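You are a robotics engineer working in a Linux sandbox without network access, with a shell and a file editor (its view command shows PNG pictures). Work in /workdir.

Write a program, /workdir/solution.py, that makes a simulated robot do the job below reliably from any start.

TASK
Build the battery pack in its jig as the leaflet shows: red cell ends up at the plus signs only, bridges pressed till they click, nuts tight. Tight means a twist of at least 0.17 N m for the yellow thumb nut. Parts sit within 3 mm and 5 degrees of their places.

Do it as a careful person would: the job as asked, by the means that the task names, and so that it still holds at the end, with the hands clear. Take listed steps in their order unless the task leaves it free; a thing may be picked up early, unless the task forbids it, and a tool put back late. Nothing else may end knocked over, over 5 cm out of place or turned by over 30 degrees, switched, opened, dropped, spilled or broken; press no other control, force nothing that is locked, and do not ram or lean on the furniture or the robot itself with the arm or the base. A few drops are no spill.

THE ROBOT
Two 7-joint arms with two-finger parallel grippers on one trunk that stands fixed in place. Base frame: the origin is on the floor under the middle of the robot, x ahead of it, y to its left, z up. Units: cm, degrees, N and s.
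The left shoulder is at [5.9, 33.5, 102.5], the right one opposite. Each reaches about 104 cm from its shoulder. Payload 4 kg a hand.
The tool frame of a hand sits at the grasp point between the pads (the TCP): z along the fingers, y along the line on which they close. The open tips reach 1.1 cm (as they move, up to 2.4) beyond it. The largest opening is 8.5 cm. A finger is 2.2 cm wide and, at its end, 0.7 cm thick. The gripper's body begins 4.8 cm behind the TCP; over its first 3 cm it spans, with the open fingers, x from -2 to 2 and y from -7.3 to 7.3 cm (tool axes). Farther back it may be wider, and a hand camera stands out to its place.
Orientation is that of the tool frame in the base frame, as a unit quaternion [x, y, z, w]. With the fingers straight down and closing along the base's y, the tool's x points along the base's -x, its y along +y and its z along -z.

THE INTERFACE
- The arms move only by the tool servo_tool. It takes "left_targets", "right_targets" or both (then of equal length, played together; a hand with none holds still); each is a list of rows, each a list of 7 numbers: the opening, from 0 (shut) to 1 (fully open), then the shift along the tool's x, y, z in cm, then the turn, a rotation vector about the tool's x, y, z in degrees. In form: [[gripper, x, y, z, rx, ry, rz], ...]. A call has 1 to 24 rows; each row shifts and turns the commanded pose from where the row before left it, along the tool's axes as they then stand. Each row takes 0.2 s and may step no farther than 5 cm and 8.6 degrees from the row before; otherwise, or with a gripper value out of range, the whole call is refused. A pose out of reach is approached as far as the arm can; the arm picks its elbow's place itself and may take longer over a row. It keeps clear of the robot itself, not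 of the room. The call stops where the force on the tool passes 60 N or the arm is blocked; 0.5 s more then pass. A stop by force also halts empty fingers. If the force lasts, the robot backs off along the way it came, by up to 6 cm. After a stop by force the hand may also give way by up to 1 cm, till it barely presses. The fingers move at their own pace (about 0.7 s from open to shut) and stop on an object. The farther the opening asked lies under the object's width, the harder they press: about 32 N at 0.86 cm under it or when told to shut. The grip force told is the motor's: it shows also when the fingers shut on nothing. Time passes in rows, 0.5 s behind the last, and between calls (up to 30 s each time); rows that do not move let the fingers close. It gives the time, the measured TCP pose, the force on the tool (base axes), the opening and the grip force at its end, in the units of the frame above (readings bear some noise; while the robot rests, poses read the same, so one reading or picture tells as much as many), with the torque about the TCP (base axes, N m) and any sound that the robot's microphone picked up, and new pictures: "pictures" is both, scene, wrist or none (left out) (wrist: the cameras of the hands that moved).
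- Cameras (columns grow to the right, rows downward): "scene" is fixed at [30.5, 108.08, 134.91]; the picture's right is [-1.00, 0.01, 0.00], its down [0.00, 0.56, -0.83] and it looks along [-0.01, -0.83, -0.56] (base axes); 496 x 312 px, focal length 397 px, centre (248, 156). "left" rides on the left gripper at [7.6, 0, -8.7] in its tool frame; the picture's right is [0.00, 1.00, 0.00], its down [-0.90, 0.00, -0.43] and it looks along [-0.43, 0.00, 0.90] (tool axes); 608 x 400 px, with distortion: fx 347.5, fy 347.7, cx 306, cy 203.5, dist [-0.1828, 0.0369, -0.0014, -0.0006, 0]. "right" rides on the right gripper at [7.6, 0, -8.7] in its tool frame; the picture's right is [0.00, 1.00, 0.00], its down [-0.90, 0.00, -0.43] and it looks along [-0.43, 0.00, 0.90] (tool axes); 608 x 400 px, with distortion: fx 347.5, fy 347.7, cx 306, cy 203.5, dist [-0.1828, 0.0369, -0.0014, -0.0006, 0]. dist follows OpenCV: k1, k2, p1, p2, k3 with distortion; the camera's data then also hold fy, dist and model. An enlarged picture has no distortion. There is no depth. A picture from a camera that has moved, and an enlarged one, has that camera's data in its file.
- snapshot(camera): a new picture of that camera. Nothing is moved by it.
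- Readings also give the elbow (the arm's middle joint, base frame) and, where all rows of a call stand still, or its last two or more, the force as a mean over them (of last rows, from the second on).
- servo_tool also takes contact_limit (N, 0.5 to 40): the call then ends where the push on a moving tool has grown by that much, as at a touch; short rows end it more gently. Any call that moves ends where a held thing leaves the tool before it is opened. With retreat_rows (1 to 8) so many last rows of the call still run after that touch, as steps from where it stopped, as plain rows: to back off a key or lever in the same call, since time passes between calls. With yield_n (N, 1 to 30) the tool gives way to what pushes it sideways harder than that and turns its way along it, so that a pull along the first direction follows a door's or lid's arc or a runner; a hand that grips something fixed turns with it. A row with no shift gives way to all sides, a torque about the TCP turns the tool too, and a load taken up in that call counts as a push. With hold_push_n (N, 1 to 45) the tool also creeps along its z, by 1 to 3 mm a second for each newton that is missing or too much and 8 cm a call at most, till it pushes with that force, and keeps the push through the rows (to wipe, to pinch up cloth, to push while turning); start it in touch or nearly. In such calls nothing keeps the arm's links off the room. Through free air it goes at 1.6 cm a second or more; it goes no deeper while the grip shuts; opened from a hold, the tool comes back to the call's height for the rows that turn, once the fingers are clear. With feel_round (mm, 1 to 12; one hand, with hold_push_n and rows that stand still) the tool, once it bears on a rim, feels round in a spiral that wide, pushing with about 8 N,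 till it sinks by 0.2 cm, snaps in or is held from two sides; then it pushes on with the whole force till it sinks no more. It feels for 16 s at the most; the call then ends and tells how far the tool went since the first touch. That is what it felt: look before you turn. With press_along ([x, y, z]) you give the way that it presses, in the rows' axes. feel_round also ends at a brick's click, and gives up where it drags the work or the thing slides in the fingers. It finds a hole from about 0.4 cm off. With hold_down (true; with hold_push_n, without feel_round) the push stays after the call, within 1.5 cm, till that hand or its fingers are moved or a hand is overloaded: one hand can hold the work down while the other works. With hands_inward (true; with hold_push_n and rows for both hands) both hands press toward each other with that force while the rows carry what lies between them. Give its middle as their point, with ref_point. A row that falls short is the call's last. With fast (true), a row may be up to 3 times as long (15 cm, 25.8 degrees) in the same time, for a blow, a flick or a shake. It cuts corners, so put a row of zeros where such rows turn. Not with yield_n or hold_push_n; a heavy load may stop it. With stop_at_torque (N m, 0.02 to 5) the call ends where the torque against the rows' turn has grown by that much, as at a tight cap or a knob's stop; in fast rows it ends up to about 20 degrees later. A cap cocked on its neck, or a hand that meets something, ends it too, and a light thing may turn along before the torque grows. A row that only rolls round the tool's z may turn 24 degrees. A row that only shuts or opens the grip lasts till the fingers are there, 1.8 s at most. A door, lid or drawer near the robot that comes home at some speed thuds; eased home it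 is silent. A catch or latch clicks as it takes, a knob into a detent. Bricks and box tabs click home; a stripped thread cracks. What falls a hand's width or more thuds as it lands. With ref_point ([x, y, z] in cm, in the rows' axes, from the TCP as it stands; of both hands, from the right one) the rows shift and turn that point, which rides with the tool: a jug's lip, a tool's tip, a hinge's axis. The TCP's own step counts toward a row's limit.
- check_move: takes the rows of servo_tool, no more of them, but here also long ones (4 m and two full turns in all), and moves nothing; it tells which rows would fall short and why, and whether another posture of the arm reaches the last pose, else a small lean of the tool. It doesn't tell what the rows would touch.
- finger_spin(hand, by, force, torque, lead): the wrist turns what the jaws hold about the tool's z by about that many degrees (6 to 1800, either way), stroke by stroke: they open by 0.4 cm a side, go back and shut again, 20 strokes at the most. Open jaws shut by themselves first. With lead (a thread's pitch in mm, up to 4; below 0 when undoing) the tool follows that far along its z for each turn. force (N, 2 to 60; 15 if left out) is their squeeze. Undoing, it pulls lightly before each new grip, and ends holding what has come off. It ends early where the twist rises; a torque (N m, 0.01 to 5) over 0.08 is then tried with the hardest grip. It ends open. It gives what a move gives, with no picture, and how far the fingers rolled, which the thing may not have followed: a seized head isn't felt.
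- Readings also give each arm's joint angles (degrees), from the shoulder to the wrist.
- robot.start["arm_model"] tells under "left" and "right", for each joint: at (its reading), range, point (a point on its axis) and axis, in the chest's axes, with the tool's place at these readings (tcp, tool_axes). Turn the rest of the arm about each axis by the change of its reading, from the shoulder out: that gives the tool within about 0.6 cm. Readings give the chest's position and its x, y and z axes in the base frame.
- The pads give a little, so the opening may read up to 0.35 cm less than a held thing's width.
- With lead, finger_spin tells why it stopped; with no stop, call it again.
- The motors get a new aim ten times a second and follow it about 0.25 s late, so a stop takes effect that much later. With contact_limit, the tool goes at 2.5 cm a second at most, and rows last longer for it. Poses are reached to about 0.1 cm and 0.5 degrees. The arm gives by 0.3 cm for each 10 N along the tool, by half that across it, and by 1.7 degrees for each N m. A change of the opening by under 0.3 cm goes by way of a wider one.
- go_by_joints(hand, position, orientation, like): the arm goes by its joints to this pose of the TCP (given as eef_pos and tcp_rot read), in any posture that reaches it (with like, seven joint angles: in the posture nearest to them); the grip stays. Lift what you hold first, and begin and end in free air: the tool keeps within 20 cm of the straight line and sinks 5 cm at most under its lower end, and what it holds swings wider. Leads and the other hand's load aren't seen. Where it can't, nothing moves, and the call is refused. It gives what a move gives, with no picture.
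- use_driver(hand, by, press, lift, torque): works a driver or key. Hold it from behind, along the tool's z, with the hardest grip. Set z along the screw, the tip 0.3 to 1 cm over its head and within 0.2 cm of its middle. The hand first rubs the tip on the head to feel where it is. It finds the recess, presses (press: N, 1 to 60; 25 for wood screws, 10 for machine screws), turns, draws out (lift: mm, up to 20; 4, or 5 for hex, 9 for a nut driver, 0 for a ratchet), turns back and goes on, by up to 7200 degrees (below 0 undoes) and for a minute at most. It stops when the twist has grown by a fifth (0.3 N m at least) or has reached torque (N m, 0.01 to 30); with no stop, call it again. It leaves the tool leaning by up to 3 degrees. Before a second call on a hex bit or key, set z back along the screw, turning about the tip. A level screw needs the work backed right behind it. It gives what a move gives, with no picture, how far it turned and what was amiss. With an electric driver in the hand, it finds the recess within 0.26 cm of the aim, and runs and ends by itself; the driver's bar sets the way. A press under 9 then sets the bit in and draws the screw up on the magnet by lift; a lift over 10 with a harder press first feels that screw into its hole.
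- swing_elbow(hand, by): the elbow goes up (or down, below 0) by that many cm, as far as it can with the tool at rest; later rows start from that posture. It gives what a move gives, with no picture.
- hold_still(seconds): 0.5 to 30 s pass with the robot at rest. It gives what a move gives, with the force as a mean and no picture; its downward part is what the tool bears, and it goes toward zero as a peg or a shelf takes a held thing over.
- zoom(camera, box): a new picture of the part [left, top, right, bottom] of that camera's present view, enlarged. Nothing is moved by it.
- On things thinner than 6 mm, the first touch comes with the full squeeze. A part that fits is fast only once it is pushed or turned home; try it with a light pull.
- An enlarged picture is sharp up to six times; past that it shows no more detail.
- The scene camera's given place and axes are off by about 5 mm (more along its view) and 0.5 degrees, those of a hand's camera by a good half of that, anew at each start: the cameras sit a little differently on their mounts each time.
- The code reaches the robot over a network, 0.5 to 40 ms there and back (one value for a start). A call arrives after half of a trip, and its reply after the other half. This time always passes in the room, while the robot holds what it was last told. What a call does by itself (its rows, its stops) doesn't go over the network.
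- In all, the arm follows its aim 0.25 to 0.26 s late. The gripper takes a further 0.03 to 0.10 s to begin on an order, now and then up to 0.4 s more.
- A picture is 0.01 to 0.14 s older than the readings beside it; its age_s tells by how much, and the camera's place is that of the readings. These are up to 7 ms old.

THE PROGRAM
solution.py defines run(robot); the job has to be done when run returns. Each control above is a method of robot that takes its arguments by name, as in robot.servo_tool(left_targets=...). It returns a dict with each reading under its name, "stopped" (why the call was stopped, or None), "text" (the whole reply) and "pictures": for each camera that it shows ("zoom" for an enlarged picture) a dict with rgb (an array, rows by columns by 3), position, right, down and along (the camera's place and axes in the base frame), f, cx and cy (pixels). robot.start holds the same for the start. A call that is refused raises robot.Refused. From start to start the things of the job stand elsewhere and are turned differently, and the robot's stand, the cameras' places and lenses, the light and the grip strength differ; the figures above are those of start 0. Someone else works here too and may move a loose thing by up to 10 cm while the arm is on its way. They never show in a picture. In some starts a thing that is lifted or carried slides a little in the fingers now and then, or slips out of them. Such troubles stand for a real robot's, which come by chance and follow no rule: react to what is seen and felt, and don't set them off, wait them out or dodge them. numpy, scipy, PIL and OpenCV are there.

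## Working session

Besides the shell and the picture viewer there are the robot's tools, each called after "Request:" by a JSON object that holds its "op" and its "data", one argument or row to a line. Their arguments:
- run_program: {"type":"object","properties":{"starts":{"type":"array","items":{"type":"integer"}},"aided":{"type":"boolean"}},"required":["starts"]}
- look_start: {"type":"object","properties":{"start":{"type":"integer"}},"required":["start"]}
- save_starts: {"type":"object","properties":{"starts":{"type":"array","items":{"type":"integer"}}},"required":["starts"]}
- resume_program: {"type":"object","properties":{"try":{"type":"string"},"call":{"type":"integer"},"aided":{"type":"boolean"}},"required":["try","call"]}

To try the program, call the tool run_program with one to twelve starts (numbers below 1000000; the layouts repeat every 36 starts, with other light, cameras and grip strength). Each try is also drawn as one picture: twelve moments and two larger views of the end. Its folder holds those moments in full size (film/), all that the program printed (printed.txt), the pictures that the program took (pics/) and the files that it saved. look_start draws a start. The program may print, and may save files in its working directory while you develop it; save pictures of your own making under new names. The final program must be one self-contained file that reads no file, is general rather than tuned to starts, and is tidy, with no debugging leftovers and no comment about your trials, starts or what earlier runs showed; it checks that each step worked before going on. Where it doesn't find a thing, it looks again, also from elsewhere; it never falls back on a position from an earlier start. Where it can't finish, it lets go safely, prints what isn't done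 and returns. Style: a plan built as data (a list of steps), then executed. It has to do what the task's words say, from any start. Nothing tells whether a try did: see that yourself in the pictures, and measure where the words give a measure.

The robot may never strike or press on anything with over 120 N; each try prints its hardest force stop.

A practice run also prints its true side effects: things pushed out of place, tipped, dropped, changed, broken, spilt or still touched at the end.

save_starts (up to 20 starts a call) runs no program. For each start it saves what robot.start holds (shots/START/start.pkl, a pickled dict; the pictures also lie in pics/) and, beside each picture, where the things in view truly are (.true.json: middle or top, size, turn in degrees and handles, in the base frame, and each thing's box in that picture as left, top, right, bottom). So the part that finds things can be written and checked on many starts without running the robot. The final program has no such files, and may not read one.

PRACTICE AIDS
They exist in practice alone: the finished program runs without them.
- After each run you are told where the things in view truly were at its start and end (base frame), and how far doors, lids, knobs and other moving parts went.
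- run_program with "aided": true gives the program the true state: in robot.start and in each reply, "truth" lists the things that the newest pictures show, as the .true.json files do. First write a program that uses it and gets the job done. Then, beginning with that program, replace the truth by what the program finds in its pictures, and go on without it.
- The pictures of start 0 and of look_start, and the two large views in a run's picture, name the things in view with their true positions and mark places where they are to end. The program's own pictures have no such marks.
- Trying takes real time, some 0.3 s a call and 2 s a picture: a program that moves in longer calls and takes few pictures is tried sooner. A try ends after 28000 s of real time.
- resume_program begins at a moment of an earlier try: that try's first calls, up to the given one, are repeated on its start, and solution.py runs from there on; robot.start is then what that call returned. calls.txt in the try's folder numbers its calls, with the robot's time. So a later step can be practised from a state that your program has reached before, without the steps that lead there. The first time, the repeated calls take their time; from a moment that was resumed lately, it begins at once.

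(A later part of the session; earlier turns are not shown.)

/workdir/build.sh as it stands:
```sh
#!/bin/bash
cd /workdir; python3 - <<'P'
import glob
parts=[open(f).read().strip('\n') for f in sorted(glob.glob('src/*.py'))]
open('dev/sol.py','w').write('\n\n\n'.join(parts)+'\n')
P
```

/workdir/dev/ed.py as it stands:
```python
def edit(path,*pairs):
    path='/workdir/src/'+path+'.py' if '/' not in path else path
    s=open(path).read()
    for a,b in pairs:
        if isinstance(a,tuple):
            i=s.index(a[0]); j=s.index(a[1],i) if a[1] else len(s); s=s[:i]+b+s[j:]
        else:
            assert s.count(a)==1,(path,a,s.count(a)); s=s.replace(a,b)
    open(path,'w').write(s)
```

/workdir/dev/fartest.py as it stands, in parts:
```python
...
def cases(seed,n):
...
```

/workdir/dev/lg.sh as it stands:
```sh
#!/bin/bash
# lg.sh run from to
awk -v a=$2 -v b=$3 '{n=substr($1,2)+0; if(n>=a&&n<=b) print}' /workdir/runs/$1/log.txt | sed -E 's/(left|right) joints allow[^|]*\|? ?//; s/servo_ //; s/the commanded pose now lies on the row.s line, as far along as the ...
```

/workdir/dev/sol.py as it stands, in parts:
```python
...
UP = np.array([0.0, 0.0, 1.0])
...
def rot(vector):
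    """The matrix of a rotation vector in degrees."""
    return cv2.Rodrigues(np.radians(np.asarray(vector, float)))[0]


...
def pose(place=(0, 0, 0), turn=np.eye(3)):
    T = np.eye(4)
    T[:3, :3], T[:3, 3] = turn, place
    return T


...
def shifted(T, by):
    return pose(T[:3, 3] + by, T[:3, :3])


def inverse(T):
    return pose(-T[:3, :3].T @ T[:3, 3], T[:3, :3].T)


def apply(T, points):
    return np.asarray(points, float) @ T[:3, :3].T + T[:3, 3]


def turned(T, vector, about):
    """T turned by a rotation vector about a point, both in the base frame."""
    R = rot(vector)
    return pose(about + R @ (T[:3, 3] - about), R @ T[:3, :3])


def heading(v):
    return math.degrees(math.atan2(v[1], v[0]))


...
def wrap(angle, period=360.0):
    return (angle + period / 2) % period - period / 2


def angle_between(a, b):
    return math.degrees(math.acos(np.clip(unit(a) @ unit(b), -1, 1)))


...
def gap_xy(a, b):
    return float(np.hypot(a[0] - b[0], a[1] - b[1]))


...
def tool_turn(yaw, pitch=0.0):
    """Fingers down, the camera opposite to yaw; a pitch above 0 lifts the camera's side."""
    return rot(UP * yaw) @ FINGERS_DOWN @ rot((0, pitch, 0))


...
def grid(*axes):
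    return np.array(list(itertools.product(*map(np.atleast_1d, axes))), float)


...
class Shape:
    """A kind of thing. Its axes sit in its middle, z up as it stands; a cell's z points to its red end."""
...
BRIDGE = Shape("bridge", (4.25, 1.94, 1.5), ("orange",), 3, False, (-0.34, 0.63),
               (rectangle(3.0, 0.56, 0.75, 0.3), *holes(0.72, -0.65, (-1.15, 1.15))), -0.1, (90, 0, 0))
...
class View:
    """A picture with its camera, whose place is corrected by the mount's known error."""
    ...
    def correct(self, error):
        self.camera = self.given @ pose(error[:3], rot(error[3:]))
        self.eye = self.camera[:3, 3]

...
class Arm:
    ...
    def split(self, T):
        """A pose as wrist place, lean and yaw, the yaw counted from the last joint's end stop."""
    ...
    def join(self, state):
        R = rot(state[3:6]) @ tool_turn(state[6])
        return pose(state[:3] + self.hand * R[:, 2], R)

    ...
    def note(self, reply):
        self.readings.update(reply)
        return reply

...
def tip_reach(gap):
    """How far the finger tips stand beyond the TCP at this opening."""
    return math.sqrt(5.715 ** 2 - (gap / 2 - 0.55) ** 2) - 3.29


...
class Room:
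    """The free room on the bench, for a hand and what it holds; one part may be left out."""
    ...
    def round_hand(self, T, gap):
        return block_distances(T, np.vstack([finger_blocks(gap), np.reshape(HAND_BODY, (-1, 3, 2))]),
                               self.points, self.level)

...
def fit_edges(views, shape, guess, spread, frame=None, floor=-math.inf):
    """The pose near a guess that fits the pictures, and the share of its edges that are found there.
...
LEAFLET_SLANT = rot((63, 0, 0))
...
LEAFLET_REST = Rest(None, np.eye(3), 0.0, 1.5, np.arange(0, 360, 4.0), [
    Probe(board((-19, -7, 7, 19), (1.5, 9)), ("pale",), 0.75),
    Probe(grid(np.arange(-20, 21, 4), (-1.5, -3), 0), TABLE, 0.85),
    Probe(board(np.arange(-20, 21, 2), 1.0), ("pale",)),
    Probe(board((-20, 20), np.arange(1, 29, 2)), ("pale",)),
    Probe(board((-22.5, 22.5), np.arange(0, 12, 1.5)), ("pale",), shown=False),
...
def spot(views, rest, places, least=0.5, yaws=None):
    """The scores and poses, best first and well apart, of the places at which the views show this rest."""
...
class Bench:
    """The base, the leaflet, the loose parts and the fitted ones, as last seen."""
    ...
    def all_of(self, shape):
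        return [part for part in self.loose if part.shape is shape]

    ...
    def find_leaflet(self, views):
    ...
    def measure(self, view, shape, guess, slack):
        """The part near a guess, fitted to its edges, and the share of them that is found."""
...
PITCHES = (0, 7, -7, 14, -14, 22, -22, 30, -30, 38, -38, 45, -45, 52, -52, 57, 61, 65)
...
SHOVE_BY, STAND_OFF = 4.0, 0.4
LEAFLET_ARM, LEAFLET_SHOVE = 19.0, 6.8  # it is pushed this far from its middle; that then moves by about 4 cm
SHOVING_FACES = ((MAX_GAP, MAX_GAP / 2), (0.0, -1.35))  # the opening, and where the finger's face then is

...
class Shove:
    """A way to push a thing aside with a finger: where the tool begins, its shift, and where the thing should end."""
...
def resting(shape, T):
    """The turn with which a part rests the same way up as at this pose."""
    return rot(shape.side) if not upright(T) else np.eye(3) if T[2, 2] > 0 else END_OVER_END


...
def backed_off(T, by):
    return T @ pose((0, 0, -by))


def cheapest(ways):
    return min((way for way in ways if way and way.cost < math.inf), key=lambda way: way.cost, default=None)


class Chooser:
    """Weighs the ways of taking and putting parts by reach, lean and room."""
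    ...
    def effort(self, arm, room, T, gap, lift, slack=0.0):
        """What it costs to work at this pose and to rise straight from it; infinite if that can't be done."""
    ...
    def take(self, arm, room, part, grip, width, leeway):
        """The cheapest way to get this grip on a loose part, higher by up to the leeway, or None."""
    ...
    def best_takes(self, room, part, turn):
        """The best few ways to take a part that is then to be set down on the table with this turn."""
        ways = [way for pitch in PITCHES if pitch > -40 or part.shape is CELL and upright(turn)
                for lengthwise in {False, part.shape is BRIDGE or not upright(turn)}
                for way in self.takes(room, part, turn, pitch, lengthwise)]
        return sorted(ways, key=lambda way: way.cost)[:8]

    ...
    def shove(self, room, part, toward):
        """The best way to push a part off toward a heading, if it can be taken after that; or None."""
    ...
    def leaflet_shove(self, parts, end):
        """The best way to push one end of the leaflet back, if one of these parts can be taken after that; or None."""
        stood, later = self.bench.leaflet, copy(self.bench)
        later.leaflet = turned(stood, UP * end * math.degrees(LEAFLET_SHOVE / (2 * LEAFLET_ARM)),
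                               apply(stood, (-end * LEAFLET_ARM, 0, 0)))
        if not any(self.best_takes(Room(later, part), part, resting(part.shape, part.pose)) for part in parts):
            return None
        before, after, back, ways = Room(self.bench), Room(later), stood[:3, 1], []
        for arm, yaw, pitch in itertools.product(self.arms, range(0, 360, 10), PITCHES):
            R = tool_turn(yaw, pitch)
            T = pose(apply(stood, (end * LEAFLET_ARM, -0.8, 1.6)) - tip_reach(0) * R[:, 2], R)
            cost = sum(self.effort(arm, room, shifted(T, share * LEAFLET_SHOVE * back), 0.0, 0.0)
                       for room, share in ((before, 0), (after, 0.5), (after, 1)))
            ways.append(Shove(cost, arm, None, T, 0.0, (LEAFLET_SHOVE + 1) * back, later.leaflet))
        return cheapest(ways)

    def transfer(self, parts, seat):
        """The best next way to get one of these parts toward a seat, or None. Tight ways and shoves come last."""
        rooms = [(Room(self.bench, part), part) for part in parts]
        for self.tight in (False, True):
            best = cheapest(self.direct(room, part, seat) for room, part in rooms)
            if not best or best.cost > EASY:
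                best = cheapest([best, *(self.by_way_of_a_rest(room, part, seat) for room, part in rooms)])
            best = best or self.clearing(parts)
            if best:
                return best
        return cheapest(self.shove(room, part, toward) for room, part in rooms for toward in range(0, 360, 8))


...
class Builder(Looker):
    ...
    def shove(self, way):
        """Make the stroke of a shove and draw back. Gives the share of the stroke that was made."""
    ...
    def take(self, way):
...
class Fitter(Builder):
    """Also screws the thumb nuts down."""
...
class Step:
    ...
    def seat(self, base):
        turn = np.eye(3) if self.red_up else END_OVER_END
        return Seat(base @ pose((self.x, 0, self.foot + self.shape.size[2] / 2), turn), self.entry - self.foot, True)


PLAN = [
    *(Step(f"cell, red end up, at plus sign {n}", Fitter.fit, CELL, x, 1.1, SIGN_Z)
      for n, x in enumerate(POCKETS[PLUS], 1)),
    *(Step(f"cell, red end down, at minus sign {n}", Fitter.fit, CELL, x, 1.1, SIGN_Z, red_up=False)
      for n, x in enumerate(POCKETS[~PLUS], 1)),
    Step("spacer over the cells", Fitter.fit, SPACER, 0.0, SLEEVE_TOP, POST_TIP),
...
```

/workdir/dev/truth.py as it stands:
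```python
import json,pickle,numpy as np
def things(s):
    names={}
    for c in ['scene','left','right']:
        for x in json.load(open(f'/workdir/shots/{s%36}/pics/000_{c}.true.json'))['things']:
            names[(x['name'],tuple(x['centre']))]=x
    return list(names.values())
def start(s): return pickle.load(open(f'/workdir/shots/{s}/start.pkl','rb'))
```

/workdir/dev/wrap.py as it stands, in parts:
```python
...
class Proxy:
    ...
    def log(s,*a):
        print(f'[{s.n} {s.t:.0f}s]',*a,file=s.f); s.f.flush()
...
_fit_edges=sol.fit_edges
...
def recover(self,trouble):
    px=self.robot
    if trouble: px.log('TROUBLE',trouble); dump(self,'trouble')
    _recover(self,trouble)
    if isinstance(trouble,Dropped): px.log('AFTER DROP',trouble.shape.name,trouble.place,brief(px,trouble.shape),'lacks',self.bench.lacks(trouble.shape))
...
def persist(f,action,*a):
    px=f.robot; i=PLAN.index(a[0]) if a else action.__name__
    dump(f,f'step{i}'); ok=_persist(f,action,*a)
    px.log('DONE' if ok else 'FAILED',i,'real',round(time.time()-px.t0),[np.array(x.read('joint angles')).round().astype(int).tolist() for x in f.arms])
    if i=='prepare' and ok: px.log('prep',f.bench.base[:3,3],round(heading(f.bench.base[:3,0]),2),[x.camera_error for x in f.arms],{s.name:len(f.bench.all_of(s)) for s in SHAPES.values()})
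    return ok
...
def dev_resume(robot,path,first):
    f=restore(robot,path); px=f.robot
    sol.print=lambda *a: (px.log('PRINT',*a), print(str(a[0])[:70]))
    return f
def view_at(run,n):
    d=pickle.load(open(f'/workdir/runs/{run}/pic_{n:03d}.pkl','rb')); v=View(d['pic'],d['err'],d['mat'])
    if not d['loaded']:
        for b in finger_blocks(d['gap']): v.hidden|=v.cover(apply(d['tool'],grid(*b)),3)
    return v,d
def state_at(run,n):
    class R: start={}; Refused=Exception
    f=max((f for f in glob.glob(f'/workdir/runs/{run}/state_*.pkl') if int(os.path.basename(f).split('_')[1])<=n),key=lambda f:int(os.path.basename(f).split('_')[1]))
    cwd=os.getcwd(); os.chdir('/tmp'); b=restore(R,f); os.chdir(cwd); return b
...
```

View /workdir/m.png

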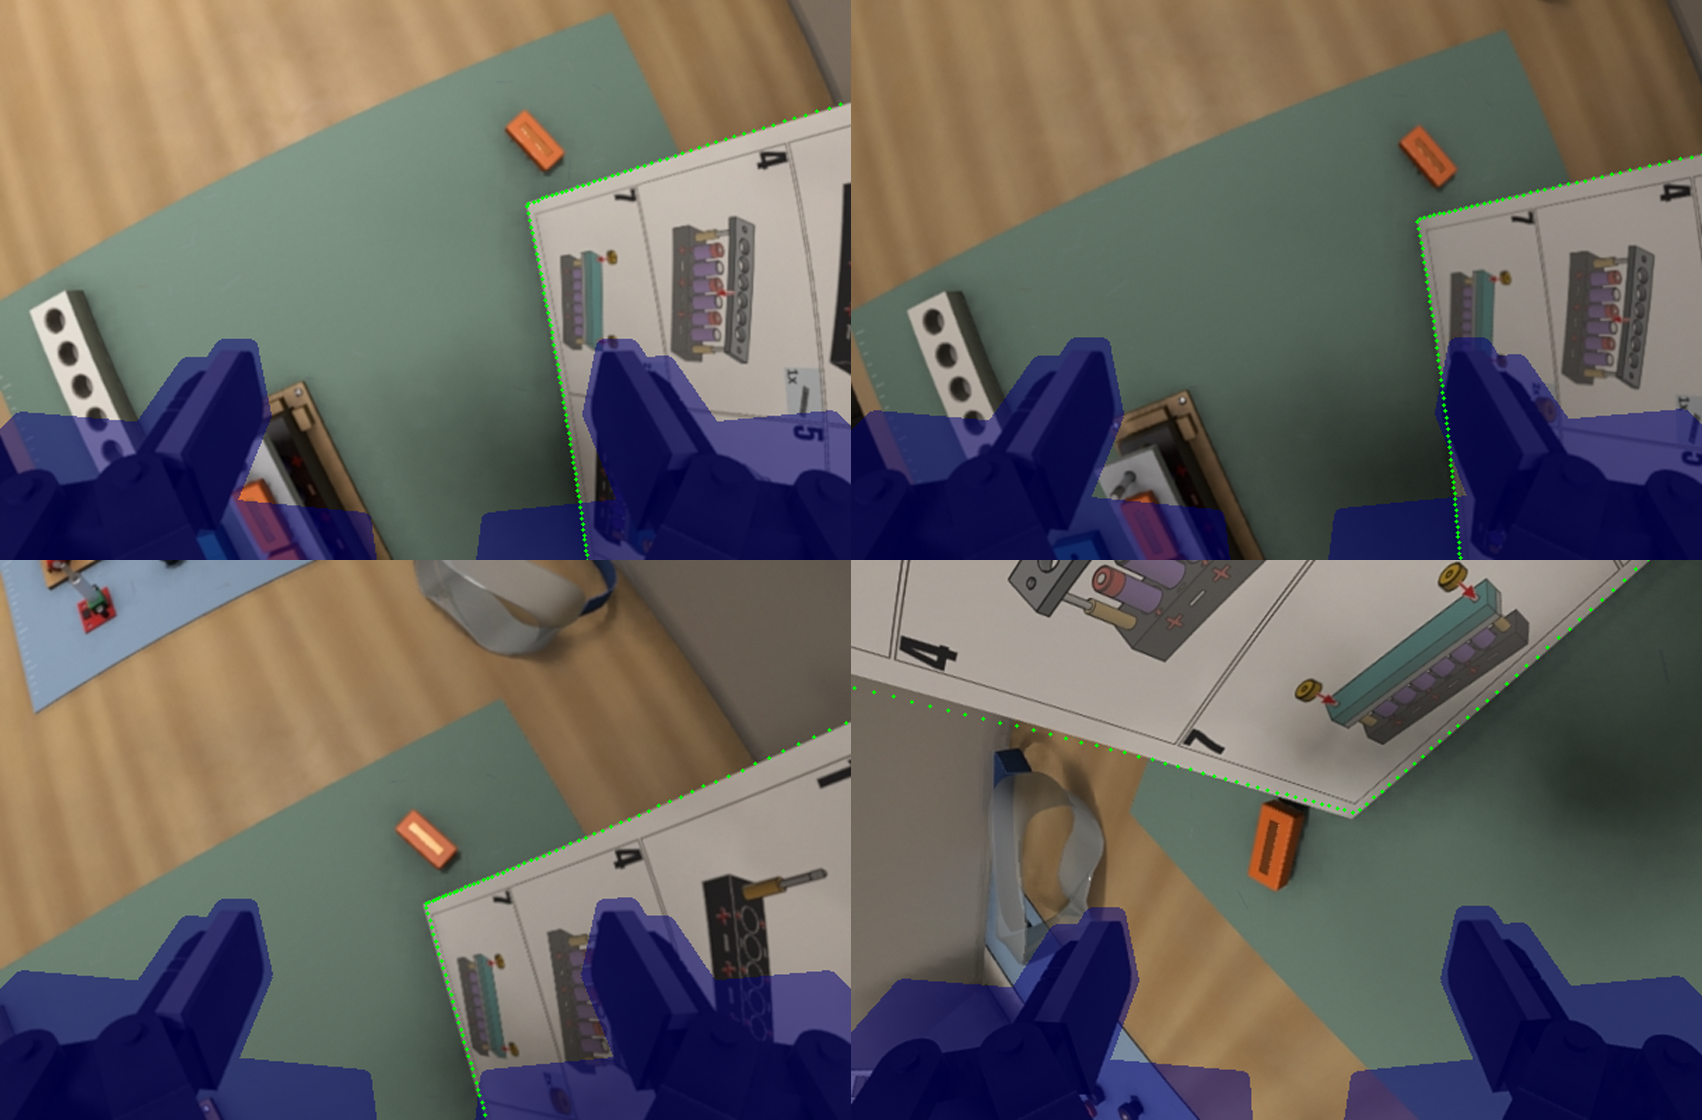

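```bash
cd /workdir && cat > /tmp/e.py <<'E'
import sys; sys.path.insert(0,'dev')
from ed import edit
edit('15_parts',('''JIG = Shape(''','''BOARD = Shape("leaflet's board", (42.0, 29.7, 0.1), ("pale",), 1, False, (-0.05, 0.05))
JIG = Shape('''))
edit('41_spot',("LEAFLET_SLANT = rot((63, 0, 0))","BOARD_ON_LEAFLET = pose((0, 0, 0.45), rot((60, 0, 0))) @ pose((0, BOARD.size[1] / 2, 0))"),
('''"""Points on the leaflet's slanting board; the middle of its lower edge is the origin."""
    return grid(across, up, 0) @ LEAFLET_SLANT.T''','''"""Points on the leaflet's slanting board; the leaflet's origin is under the middle of its lower edge."""
    return apply(BOARD_ON_LEAFLET, grid(across, up, 0) - (0, BOARD.size[1] / 2, 0))'''))
edit('50_bench',
("np.linspace(0, 29.7, 21)),\n","np.linspace(0, 29.7, 30)),\n                             grid((-21, 21), np.arange(20), 0.1),\n"),
("13.5 + 5.9 * s, 26.5 * (1 - s)","14.85 + 4.45 * s, 26.5 * (1 - s)"),
("@ LEAFLET_SLANT[:, 2]","@ BOARD_ON_LEAFLET[:3, 2]"),
(("        if self.leaflet is not None:\n            steps = np.arange(-3","    def measure("),
'''        if self.leaflet is not None:
            T, edges = fit_edges(views, BOARD, self.leaflet @ BOARD_ON_LEAFLET, (2, 2, 0, 0, 0, 4), self.leaflet)
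            self.leaflet = T @ inverse(BOARD_ON_LEAFLET) if edges > 0.4 else self.leaflet

'''))
E
python3 /tmp/e.py; ./build.sh; cat > /tmp/a.py <<'E'
import sys; sys.path.insert(0,'/workdir/dev')
from wrap import *
import truth,glob
def err(L,c,yaw): return (apply(inverse(L),(*c[:2],74.2))[:2]-(0,9.65)),round(wrap(yaw-heading(L[:3,0])),1)
_f=sol.fit_edges
def fe(*a,**k):
    r=_fit_edges(*a,**k); print('e %.2f'%r[1],end=' '); return r
from wrap import _fit_edges
sol.fit_edges=fe
for run in sorted(glob.glob('runs/034_*')+glob.glob('runs/027_*')+glob.glob('runs/023_*'))[int(sys.argv[1])::2]:
    run=run[5:]; s=int(run.split('start')[1]); g=glob.glob(f'runs/{run}/state_*_step0.pkl')
    if not g or not glob.glob(f'runs/{run}/pic_*.pkl'): continue
    n=int(g[0].split('_')[-2]); f=state_at(run,n); old=f.bench.leaflet
    t=[t for t in truth.things(s) if t['name']=='leaflet']
    vs=[view_at(run,int(p[-7:-4])) for p in sorted(glob.glob(f'runs/{run}/pic_*.pkl')) if int(p[-7:-4])<=n]
    b=Bench(f.bench.base); print(s,end=' ')
    b.find_leaflet([v for v,_ in vs[:2]]+[View(truth.start(s%36)['pictures']['scene'])]); first=b.leaflet
    for v,d in vs: v.correct([a for a in f.arms if a.side==d['side']][0].camera_error)
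    b.find_leaflet([v for v,_ in vs]); L=b.leaflet
    print('first',None if first is None else (inverse(L)@first)[:2,3],'old',(inverse(L)@old)[:2,3],round(heading((inverse(L)@old)[:3,0]),1),'true',t and err(L,t[0]['centre'],t[0]['yaw']))
E
(python3 /tmp/a.py 0 > /tmp/f0.txt & python3 /tmp/a.py 1 > /tmp/f1.txt; wait); sort /tmp/f0.txt /tmp/f1.txt
```

```text
104 e 0.75 e 0.98 first [-1.02 -0.23] old [ 0.24 -0.25] 0.3 true []
105 e 0.65 e 0.97 first [0.01 1.37] old [ 0.09 -0.04] -0.0 true []
106 e 0.52 e 0.99 first [0.83 1.14] old [ 0.2  -0.16] 0.3 true (array([ 0.04, -0.19]), -0.3)
107 e 0.64 e 1.00 first [ 0.01 -0.66] old [ 0.17 -0.13] 0.2 true (array([-0.1 , -0.13]), -0.4)
108 e 0.73 e 0.96 first [ 0.47 -1.08] old [ 0.32 -0.17] 0.3 true []
109 e 0.68 e 0.99 first [0.04 0.25] old [0.2  0.02] -0.1 true (array([-0.01, -0.08]), -0.5)
110 e 0.75 e 1.00 first [-2.71  0.08] old [ 0.21 -0.07] 0.2 true (array([-0.04, -0.16]), 0.3)
111 e 0.62 e 1.00 first [-0.68 -0.25] old [ 0.25 -0.03] 0.0 true []
112 e 0.43 e 1.00 first [-0.25  0.09] old [ 0.23 -0.07] 0.2 true (array([ 0.09, -0.18]), -0.4)
113 e 0.74 e 0.99 first [-0.18  1.94] old [ 0.3  -0.04] 0.2 true (array([ 0.05, -0.18]), 0.1)
114 e 0.59 e 0.91 first [1.99 1.75] old [0.23 0.03] -0.2 true (array([ 0.08, -0.05]), -0.2)
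115 e 0.61 e 0.97 first [-0.25 -0.43] old [ 0.24 -0.17] 0.2 true []
116 e 0.78 e 0.98 first [-0.74  0.42] old [ 0.28 -0.08] 0.2 true (array([ 0.04, -0.1 ]), -0.3)
117 e 0.68 e 0.90 first [-0.14 -0.44] old [ 0.39 -0.14] 0.3 true (array([ 0.19, -0.23]), 0.1)
118 e 0.73 e 0.99 first [ 0.48 -0.87] old [ 0.37 -0.13] 0.2 true []
119 e 0.57 e 1.00 first [-0.51 -0.34] old [ 0.3  -0.11] 0.1 true (array([-0.01, -0.09]), -0.0)
121 e 0.55 e 0.94 first [-0.1   1.26] old [ 0.14 -0.08] -0.1 true (array([-0.02, -0.11]), 0.0)
122 e 0.61 e 0.97 first [-0.01  0.17] old [ 0.11 -0.1 ] 0.2 true (array([-0.01, -0.03]), 0.1)
123 e 0.74 e 0.98 first [0.02 1.34] old [-0.04 -0.01] -0.1 true (array([-0.03, -0.12]), -0.5)
127 e 0.64 e 0.92 first [-0.04 -0.33] old [ 0.23 -0.2 ] 0.4 true (array([ 0.07, -0.25]), 0.4)
93 e 0.68 e 0.89 first [-0.2   0.52] old [ 0.05 -0.01] -0.2 true (array([-0.02, -0.17]), -0.3)Traceback (most recent call last):
  File "/tmp/a.py", line 15, in <module>
    vs=[view_at(run,int(p[-7:-4])) for p in sorted(glob.glob(f'runs/{run}/pic_*.pkl')) if int(p[-7:-4])<=n]
        ~~~~~~~^^^^^^^^^^^^^^^^^^^
  File "/workdir/dev/wrap.py", line 99, in view_at
    d=pickle.load(open(f'/workdir/runs/{run}/pic_{n:03d}.pkl','rb')); v=View(d['pic'],d['err'],d['mat'])
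                  ~~~~^^^^^^^^^^^^^^^^^^^^^^^^^^^^^^^^^^^^^^^^^^^^^
FileNotFoundError: [Errno 2] No such file or directory: '/workdir/runs/027_start120/pic_002.pkl'
Traceback (most recent call last):
  File "/tmp/a.py", line 15, in <module>
    vs=[view_at(run,int(p[-7:-4])) for p in sorted(glob.glob(f'runs/{run}/pic_*.pkl')) if int(p[-7:-4])<=n]
        ~~~~~~~^^^^^^^^^^^^^^^^^^^
  File "/workdir/dev/wrap.py", line 99, in view_at
    d=pickle.load(open(f'/workdir/runs/{run}/pic_{n:03d}.pkl','rb')); v=View(d['pic'],d['err'],d['mat'])
                  ~~~~^^^^^^^^^^^^^^^^^^^^^^^^^^^^^^^^^^^^^^^^^^^^^
FileNotFoundError: [Errno 2] No such file or directory: '/workdir/runs/027_start125/pic_000.pkl'
```

```bash
cd /workdir && cat > /tmp/e.py <<'E'
import sys; sys.path.insert(0,'dev')
from ed import edit
edit('50_bench',
(("        if self.leaflet is not None:\n            T, edges","    def measure("),
'''        if self.leaflet is not None:
            steps = np.arange(-3, 3.1, 0.4)
            found = spot(views, LEAFLET_REST, self.leaflet[:3, 3] + grid(steps, steps, 0), 0.25,
                         heading(self.leaflet[:3, 0]) + np.arange(-5, 5.1, 1.0))
            self.leaflet = found[0][1] if found else self.leaflet

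    def measure_leaflet(self, views):
        if self.leaflet is not None:
            T, edges = fit_edges(views, BOARD, self.leaflet @ BOARD_ON_LEAFLET, (2, 2, 0, 0, 0, 4), self.leaflet)
            self.leaflet = T @ inverse(BOARD_ON_LEAFLET) if edges > 0.6 else self.leaflet

'''))
edit('70_looking',('''        self.bench.find_leaflet([view for _, view in views])
        for _, view in views:
''','''        views = [view for _, view in views]
        self.bench.find_leaflet(views)
        self.bench.measure_leaflet(views)
        for view in views:
'''))
edit('80_building',("bench.find_leaflet(list(","bench.measure_leaflet(list("))
E
python3 /tmp/e.py; ./build.sh; sed -i 's/b.find_leaflet(\[v for v,_ in vs\]); L=/b.find_leaflet([v for v,_ in vs]); b.measure_leaflet([v for v,_ in vs]); L=/; s/+glob.glob(.runs\/027_\*.)+glob.glob(.runs\/023_\*.)//' /tmp/a.py; (python3 /tmp/a.py 0 > /tmp/f0.txt & python3 /tmp/a.py 1 > /tmp/f1.txt; wait); sort /tmp/f0.txt /tmp/f1.txt
cat > /tmp/c.py <<'E'
import sys; sys.path.insert(0,'/workdir/dev')
from fartest import *
import wrap as W
OPT=[(7.6,-1),(7.6,0),(7,0.6),(6,1.4),(5,2.1),(3,3.2),(0,4.3)]
def ev(b,arms,p):
    out=[]; L0=b.leaflet; c=Chooser(b,arms); c.tight=True
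    if c.best_takes(Room(b,p),p,np.eye(3)): return ''
    for dy,dx in OPT:
        L=turned(L0,-UP*math.degrees(math.asin(dy/38)),apply(L0,(19,0,0))); b.leaflet=shifted(L,dx*L0[:3,0])
        c=Chooser(b,arms); room=Room(b,p); r='-'
        for c.tight in (False,True):
            if c.best_takes(room,p,np.eye(3)): r='t' if c.tight else 'T'; break
        else:
            if cheapest(c.shove(room,p,t) for t in range(0,360,8)): r='s'
        out.append(r)
    b.leaflet=L0
    return ''.join(out)
if sys.argv[1]=='0':
  print([round(np.linalg.norm(apply(shifted(turned(np.eye(4),-UP*math.degrees(math.asin(dy/38)),np.array([19.,0,0])),(dx,0,0)),(0,9.65,0))-(0,9.65,0)),2) for dy,dx in OPT])
  for run,n in (('034_start157',281),('034_start169',257)):
    f=W.state_at(run,n); print(run,ev(f.bench,f.arms,f.bench.all_of(BRIDGE)[0]))
for s,b,arms,p in cases(int(sys.argv[1]),250):
    r=ev(b,arms,p); a=arms[0]
    if len(r)>1: print(r,s,'r %.1f'%gap_xy(p.place,a.shoulder),'skew %.0f'%wrap(heading(p.pose[:3,0])-heading(p.place-a.shoulder),180),'leaf',apply(inverse(b.leaflet),p.place)[:2].round(1),flush=True)
E
(timeout 480 python3 /tmp/c.py 0 > /tmp/f0.txt & timeout 480 python3 /tmp/c.py 1 > /tmp/f1.txt; wait); sort /tmp/f0.txt /tmp/f1.txt
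```

```text
144 e 0.98 first [ 0.51 -0.56] old [ 0.24 -0.08] -0.0 true []
147 e 0.99 first [-0.03 -0.72] old [ 0.19 -0.  ] -0.2 true []
148 e 0.97 first [ 0.52 -0.48] old [ 0.12 -0.02] 0.1 true (array([ 0.05, -0.11]), -0.3)
149 e 0.97 first [-1.1   0.79] old [ 0.22 -0.11] 0.1 true (array([-0.08, -0.24]), 0.2)
152 e 0.98 first [-0.47  0.37] old [ 0.15 -0.05] 0.5 true (array([ 0.02, -0.04]), -0.3)
157 e 0.96 first [-0.94  0.6 ] old [ 0.14 -0.1 ] -0.0 true (array([-0.01, -0.14]), 0.0)
169 e 0.95 first [-0.3   0.26] old [ 0.17 -0.11] -0.3 true []
172 e 0.92 first [ 0.6  -0.21] old [ 0.29 -0.13] 0.2 true (array([ 0.  , -0.19]), 0.1)
175 e 0.85 first [0.09 0.69] old [ 0.1  -0.09] -0.0 true (array([ 0.11, -0.15]), -0.2)
176 e 0.94 first [-1.19 -0.93] old [ 0.15 -0.13] -0.0 true []
177 e 0.99 first [-1.14  0.23] old [ 0.1  -0.03] 0.4 true []
179 e 0.98 first [-0.09 -0.41] old [ 0.16 -0.04] -0.0 true (array([-0.1 , -0.05]), -0.4)
------- 5 r 101.1 skew -88 leaf [-26.   10.5]
------- 5 r 102.1 skew 69 leaf [-27.9  10. ]
------- 5 r 102.6 skew -66 leaf [-27.5  11.3]
------- 5 r 99.7 skew 77 leaf [-26.1  12.9]
------- 8 r 103.3 skew 78 leaf [-25.5   8.6]
------- 8 r 103.4 skew -13 leaf [-24.9   5.6]
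------- 8 r 103.4 skew -21 leaf [-31.8   6.2]
------- 8 r 103.7 skew 86 leaf [-28.7  12.1]
------- 8 r 105.1 skew 42 leaf [-26.    9.9]
-t----- 5 r 101.5 skew 45 leaf [-26.5   9.1]
034_start157 -TTTtTT
034_start169 TTTTTT-
TTTTT-- 8 r 102.1 skew -4 leaf [-26.9   8. ]
TTTTTT- 5 r 101.5 skew -11 leaf [-26.9   3. ]
TTTTTT- 5 r 102.3 skew 65 leaf [-29.2   3.2]
TTTTTT- 8 r 104.5 skew -65 leaf [-26.6   3.8]
TTTTTTT 5 r 99.2 skew -29 leaf [-26.2   4.7]
TTTTTTT 8 r 100.4 skew -51 leaf [-26.4  -0.3]
TTTTTTT 8 r 99.4 skew -28 leaf [-27.3   5.9]
TTTTTTs 5 r 101.4 skew -32 leaf [-29.8   5.3]
TTTTTTs 8 r 102.5 skew -30 leaf [-27.9   1.2]
TTTTTTt 5 r 101.7 skew 3 leaf [-31.1   4.2]
TTTTt-- 8 r 104.5 skew 70 leaf [-26.2   4.1]
[np.float64(3.84), np.float64(4.28), np.float64(4.29), np.float64(4.28), np.float64(4.28), np.float64(4.28), np.float64(4.3)]
sssssss 8 r 99.2 skew -52 leaf [-39.4  -1. ]
tssss-- 5 r 102.7 skew 74 leaf [-28.4   6.1]
```

```bash
cd /workdir && cat > /tmp/e.py <<'E'
import sys; sys.path.insert(0,'dev')
from ed import edit
edit('60_choose',
("LEAFLET_ARM, LEAFLET_SHOVE = 19.0, 6.8  # it is pushed this far from its middle; that then moves by about 4 cm\n",
 "# pushed at one end, the leaflet turns about the other, and its middle moves by 4 cm\nLEAFLET_END, LEAFLET_TOUCH, LEAFLET_STROKE, LEAFLET_TURN = 19.0, (19.0, -0.8, 1.6), (-1.2, 8.3, 0.0), 10.5\n"),
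(("        later.leaflet = turned(stood","    def transfer("),
'''        later.leaflet = turned(stood, UP * end * LEAFLET_TURN, apply(stood, (-end * LEAFLET_END, 0, 0)))
        if not any(self.best_takes(Room(later, part), part, resting(part.shape, part.pose)) for part in parts):
            return None
        touch, stroke = np.array([LEAFLET_TOUCH, LEAFLET_STROKE]) * (end, 1, 1) @ stood[:3, :3].T
        before, after, ways = Room(self.bench), Room(later), []
        for arm, yaw, pitch in itertools.product(self.arms, range(0, 360, 10), PITCHES):
            R = tool_turn(yaw, pitch)
            T = pose(stood[:3, 3] + touch - tip_reach(0) * R[:, 2], R)
            cost = sum(self.effort(arm, room, shifted(T, share * stroke), 0.0, 0.0)
                       for room, share in ((before, 0), (after, 0.45), (after, 0.85)))
            ways.append(Shove(cost, arm, None, T, 0.0, stroke, later.leaflet))
        return cheapest(ways)

'''))
E
python3 /tmp/e.py; ./build.sh; python3 dev/lint.py | tail -5
cat > solution.py <<'E'
import sys; sys.path.insert(0,'/workdir/dev')
from wrap import *
import glob
def run(robot):
    s,n=(157,280) if robot.start['left_eef_pos'][0]<90 else (169,256)
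    f=dev_resume(robot,f'/workdir/runs/034_start{s}/state_{n}_trouble.pkl',9); px=f.robot
    sol.print=lambda *a: px.log('PRINT',*a)
    for a in f.arms: a.note(robot.start)
    f.leaflet_slid=False
    f.bench.measure_leaflet([view_at(f'034_start{s}',k)[0] for k in ((276,280) if s==157 else (253,256))])
    f.recover(None); sol.ATTEMPTS=3
    print(sol.persist(f,PLAN[9].action,PLAN[9]))
    print(apply(f.bench.leaflet,(0,9.65,0)),heading(f.bench.leaflet[:3,0]))
    T=f.view_at(f.bench.leaflet[:3,3],(180,120,240),40); print([(t['centre'],t['yaw'],t['tilt']) for t in px.truth if t['name']=='leaflet'])
    sol.persist(f,Fitter.withdraw)
E
```

```text
UNDEFINED top y
UNDEFINED top angle
UNDEFINED top z
unknown attrs set()
long lines []
```

Request:
{"op": "resume_program", "data": {
  "try": "034_start157",
  "call": 280,
  "aided": true
}}

```text
start 157: the program ran to its end; ended at 554 s after 63 calls; force stops 0; side effects: none; picture: runs/039_start157/film.png
truly, at the start (base frame, cm): purple cell middle [52.7, 19.5, 77.4], turned -72.0 degrees; purple cell middle [68.2, 22.3, 77.8], turned -135.0 degrees; purple cell middle [60.3, 22.0, 77.4], turned -153.0 degrees; purple cell middle [64.3, 18.3, 77.8], turned -135.0 degrees; purple cell middle [49.6, 14.4, 77.4], turned 4.0 degrees; purple cell middle [62.3, 16.3, 77.8], turned -135.0 degrees; cell spacer middle [33.8, -6.8, 74.7], turned 129.0 degrees; pack hood middle [49.3, 0.1, 75.1], turned 42.0 degrees; link bridge middle [74.2, -1.1, 74.9], turned 7.0 degrees; link bridge middle [78.0, 8.5, 74.9], turned -147.0 degrees; link bridge middle [87.6, 0.2, 74.9], turned -100.0 degrees; yellow thumb nut middle [49.4, -16.4, 74.9], turned 112.0 degrees; yellow thumb nut middle [50.2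, -23.2, 74.9], turned 34.0 degrees; leaflet middle [75.4, -24.5, 87.5], turned -138.0 degrees; pack base middle [61.5, -2.8, 79.9], turned -135.0 degrees
truly, at the end (base frame, cm): purple cell middle [65.6, 1.3, 78.5], turned -12.0 degrees; purple cell middle [57.4, -6.9, 78.5], turned -165.0 degrees; purple cell middle [59.1, -5.3, 78.5], turned 177.0 degrees; purple cell middle [60.7, -3.7, 78.5], turned -150.0 degrees; purple cell middle [62.3, -2.0, 78.5], turned -11.0 degrees; purple cell middle [63.9, -0.3, 78.5], turned -129.0 degrees; cell spacer middle [61.4, -2.8, 81.7], turned -135.0 degrees; pack hood middle [49.3, 0.1, 75.1], turned 42.0 degrees; link bridge middle [64.7, 0.4, 82.6], turned 45.0 degrees; link bridge middle [61.4, -2.8, 82.6], turned -135.0 degrees; link bridge middle [58.2, -6.1, 82.6], turned 45.0 degrees; yellow thumb nut middle [49.4, -16.4, 74.9], turned 112.0 degrees; yellow thumb nut middle [50.2, -23.2, 74.9], turned 34.0 degrees
True
[ 76.79 -28.74  74.2 ] -148.44861115479378
[([76.8, -28.6, 87.5], -148.0, 0)]
```

```bash
cd /workdir && dev/lg.sh 039_start157 283 312 | cut -c1-170; (python3 dev/plantest.py $(seq 0 17) > /tmp/pt_b0.txt & python3 dev/plantest.py $(seq 18 35) > /tmp/pt_b1.txt; wait); diff <(cat /tmp/pt_a0.txt /tmp/pt_a1.txt | cut -d' ' -f1,3-) <(cat /tmp/pt_b0.txt /tmp/pt_b1.txt | cut -d' ' -f1,3-)
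```

```text
[283 449s] approach>slide_leaflet>travel>travel l 21 [34.99,63.82,108.14] F [0.9,0.3,-0.3] g 8.55 0.0 
[284 454s] approach>slide_leaflet>travel r 21 [78.51,-3.24,82.97] F [0.0,1.0,-0.5] g 0.02 21.4 
[285 457s] approach>slide_leaflet>shove r 12 {cl: 4} [81.38,-3.79,78.0] F [0.4,-0.1,-0.2] g 0.02 21.5 
[286 461s] approach>slide_leaflet>shove r 17 {cl: 6} [86.17,-10.74,78.02] F [0.7,1.0,1.5] g 0.02 21.9 
[287 461s] approach>slide_leaflet>shove r 1 [85.95,-10.56,78.01] F [0.1,1.1,1.1] g 0.02 21.6 
[288 463s] approach>slide_leaflet>shove r 6 [83.3,-10.16,82.35] F [0.1,0.8,0.5] g 0.02 21.6 
[289 465s] approach>slide_leaflet>tour>view_at>travel r 8 [79.31,-4.67,99.15] F [-0.2,-0.3,0.4] g 8.43 0.1 
[291 466s] approach>slide_leaflet>tour>view_at snapshot right pic 1
[292 468s] approach>slide_leaflet>tour>view_at>travel r 3 [79.18,-2.11,99.02] F [-0.1,-0.5,-0.2] g 8.43 0.1 
[294 468s] approach>slide_leaflet>tour>view_at snapshot right pic 2
[295 478s] approach>travel>travel r 20 [35.31,-63.78,107.93] F [0.5,-0.3,0.3] g 8.43 0.1 
[296 484s] approach>travel l 24 [88.21,-4.98,82.95] F [0.5,-0.1,0.5] g 4.84 0.0 
[297 485s] approach>travel l 2 [88.22,-4.93,81.18] F [-0.5,-0.5,-0.5] g 4.84 0.1 
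[299 486s] approach>follow_part>look snapshot left pic 3
[300 488s] approach l 4 {cl: 6} [91.35,-6.38,78.15] F [-1.7,-0.3,0.6] g 4.84 0.0 
[302 489s] approach>follow_part>look snapshot left pic 4
[303 490s] take l 2 [91.76,-6.59,77.82] F [0.1,0.6,1.1] g 4.84 0.1 
[304 492s] take l 5 {cl: 4} [93.08,-7.17,76.73] F [-1.1,0.0,-1.1] g 4.84 0.1 
[305 493s] take>grip l 1 [93.09,-7.15,76.83] F [-1.1,-0.1,0.6] g 4.29 25.9 
[306 494s] take l 3 [93.02,-7.2,79.27] F [-0.1,0.6,0.3] g 4.29 26.5 
[307 500s] put>travel l 24 [59.36,-16.58,81.15] F [-0.4,-0.3,0.2] g 4.29 26.0 
[308 501s] put>travel l 2 [59.34,-16.58,79.23] F [0.9,0.8,0.2] g 4.29 26.9 
[310 502s] put>check_grip snapshot left pic 5
[310 502s] LOAD slid bridge pitch 52 fit [-0. 0.06 -0.19] turn 0.0 e 0.92 true [ 0.1 0.04 -0.11] 0
[310 502s] LOAD full bridge pitch 52 fit [-0.16 0.13 -0.45] turn 8.6 e 0.91 true [ 0.1 0.04 -0.11] 0
[311 503s] put l 3 {cl: 4} [59.19,-16.5,77.84] F [-0.3,0.3,0.5] g 4.29 26.6 
[312 504s] put l 2 {cl: 4} [59.16,-16.6,77.59] F [0.6,-0.1,-0.8] g 4.29 26.0 
6c6
< 5 cR cL cL cR7 cL cL sR bR14 bL14>len bL bL61>len(22) bR hR nR7 nR
---
> 5 cR cL cL cR7 cL cL sR bR14 bL14>len bL bL61>len!(22) bR hR nR7 nR
```

```bash
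cd /workdir && cat > /tmp/a.py <<'E'
import sys; sys.path.insert(0,'/workdir/dev')
from wrap import *
import glob
for s in (149,152,148):
    run=f'034_start{s}'; n=int(glob.glob(f'runs/{run}/state_*_step9.pkl')[0].split('_')[-2]); f=state_at(run,n); b=f.bench; p=b.all_of(BRIDGE)[0]
    w=f.chooser.transfer([p],PLAN[9].seat(b.base)); r=Room(b,p)
    print(s,p.place,type(w).__name__,f.chooser.tight,w.arm.side,round(angle_between(w.take[:3,2],-UP)),w.width,round(w.cost,1),[('%.1f@%d'%(t.min(),t.argmin())) for t in (r.round_hand(backed_off(w.take,k),w.gap)[0] for k in (0,3,6))])
E
python3 /tmp/a.py; cp dev/solution_dev.py solution.py; cat solution.py
```

```text
149 [97.66  1.48 74.96] Transfer True left 57 4.25 22.0 ['0.2@4', '2.1@2', '3.0@0']
152 [78.83  0.65 74.98] Transfer False left 38 1.94 18.1 ['0.6@3', '2.1@1', '3.0@0']
148 [90.42 15.59 74.8 ] Transfer False left 38 4.25 13.8 ['3.0@0', '3.0@0', '3.0@0']
import sys; sys.path.insert(0,'/workdir/dev')
from wrap import dev_run as run
```

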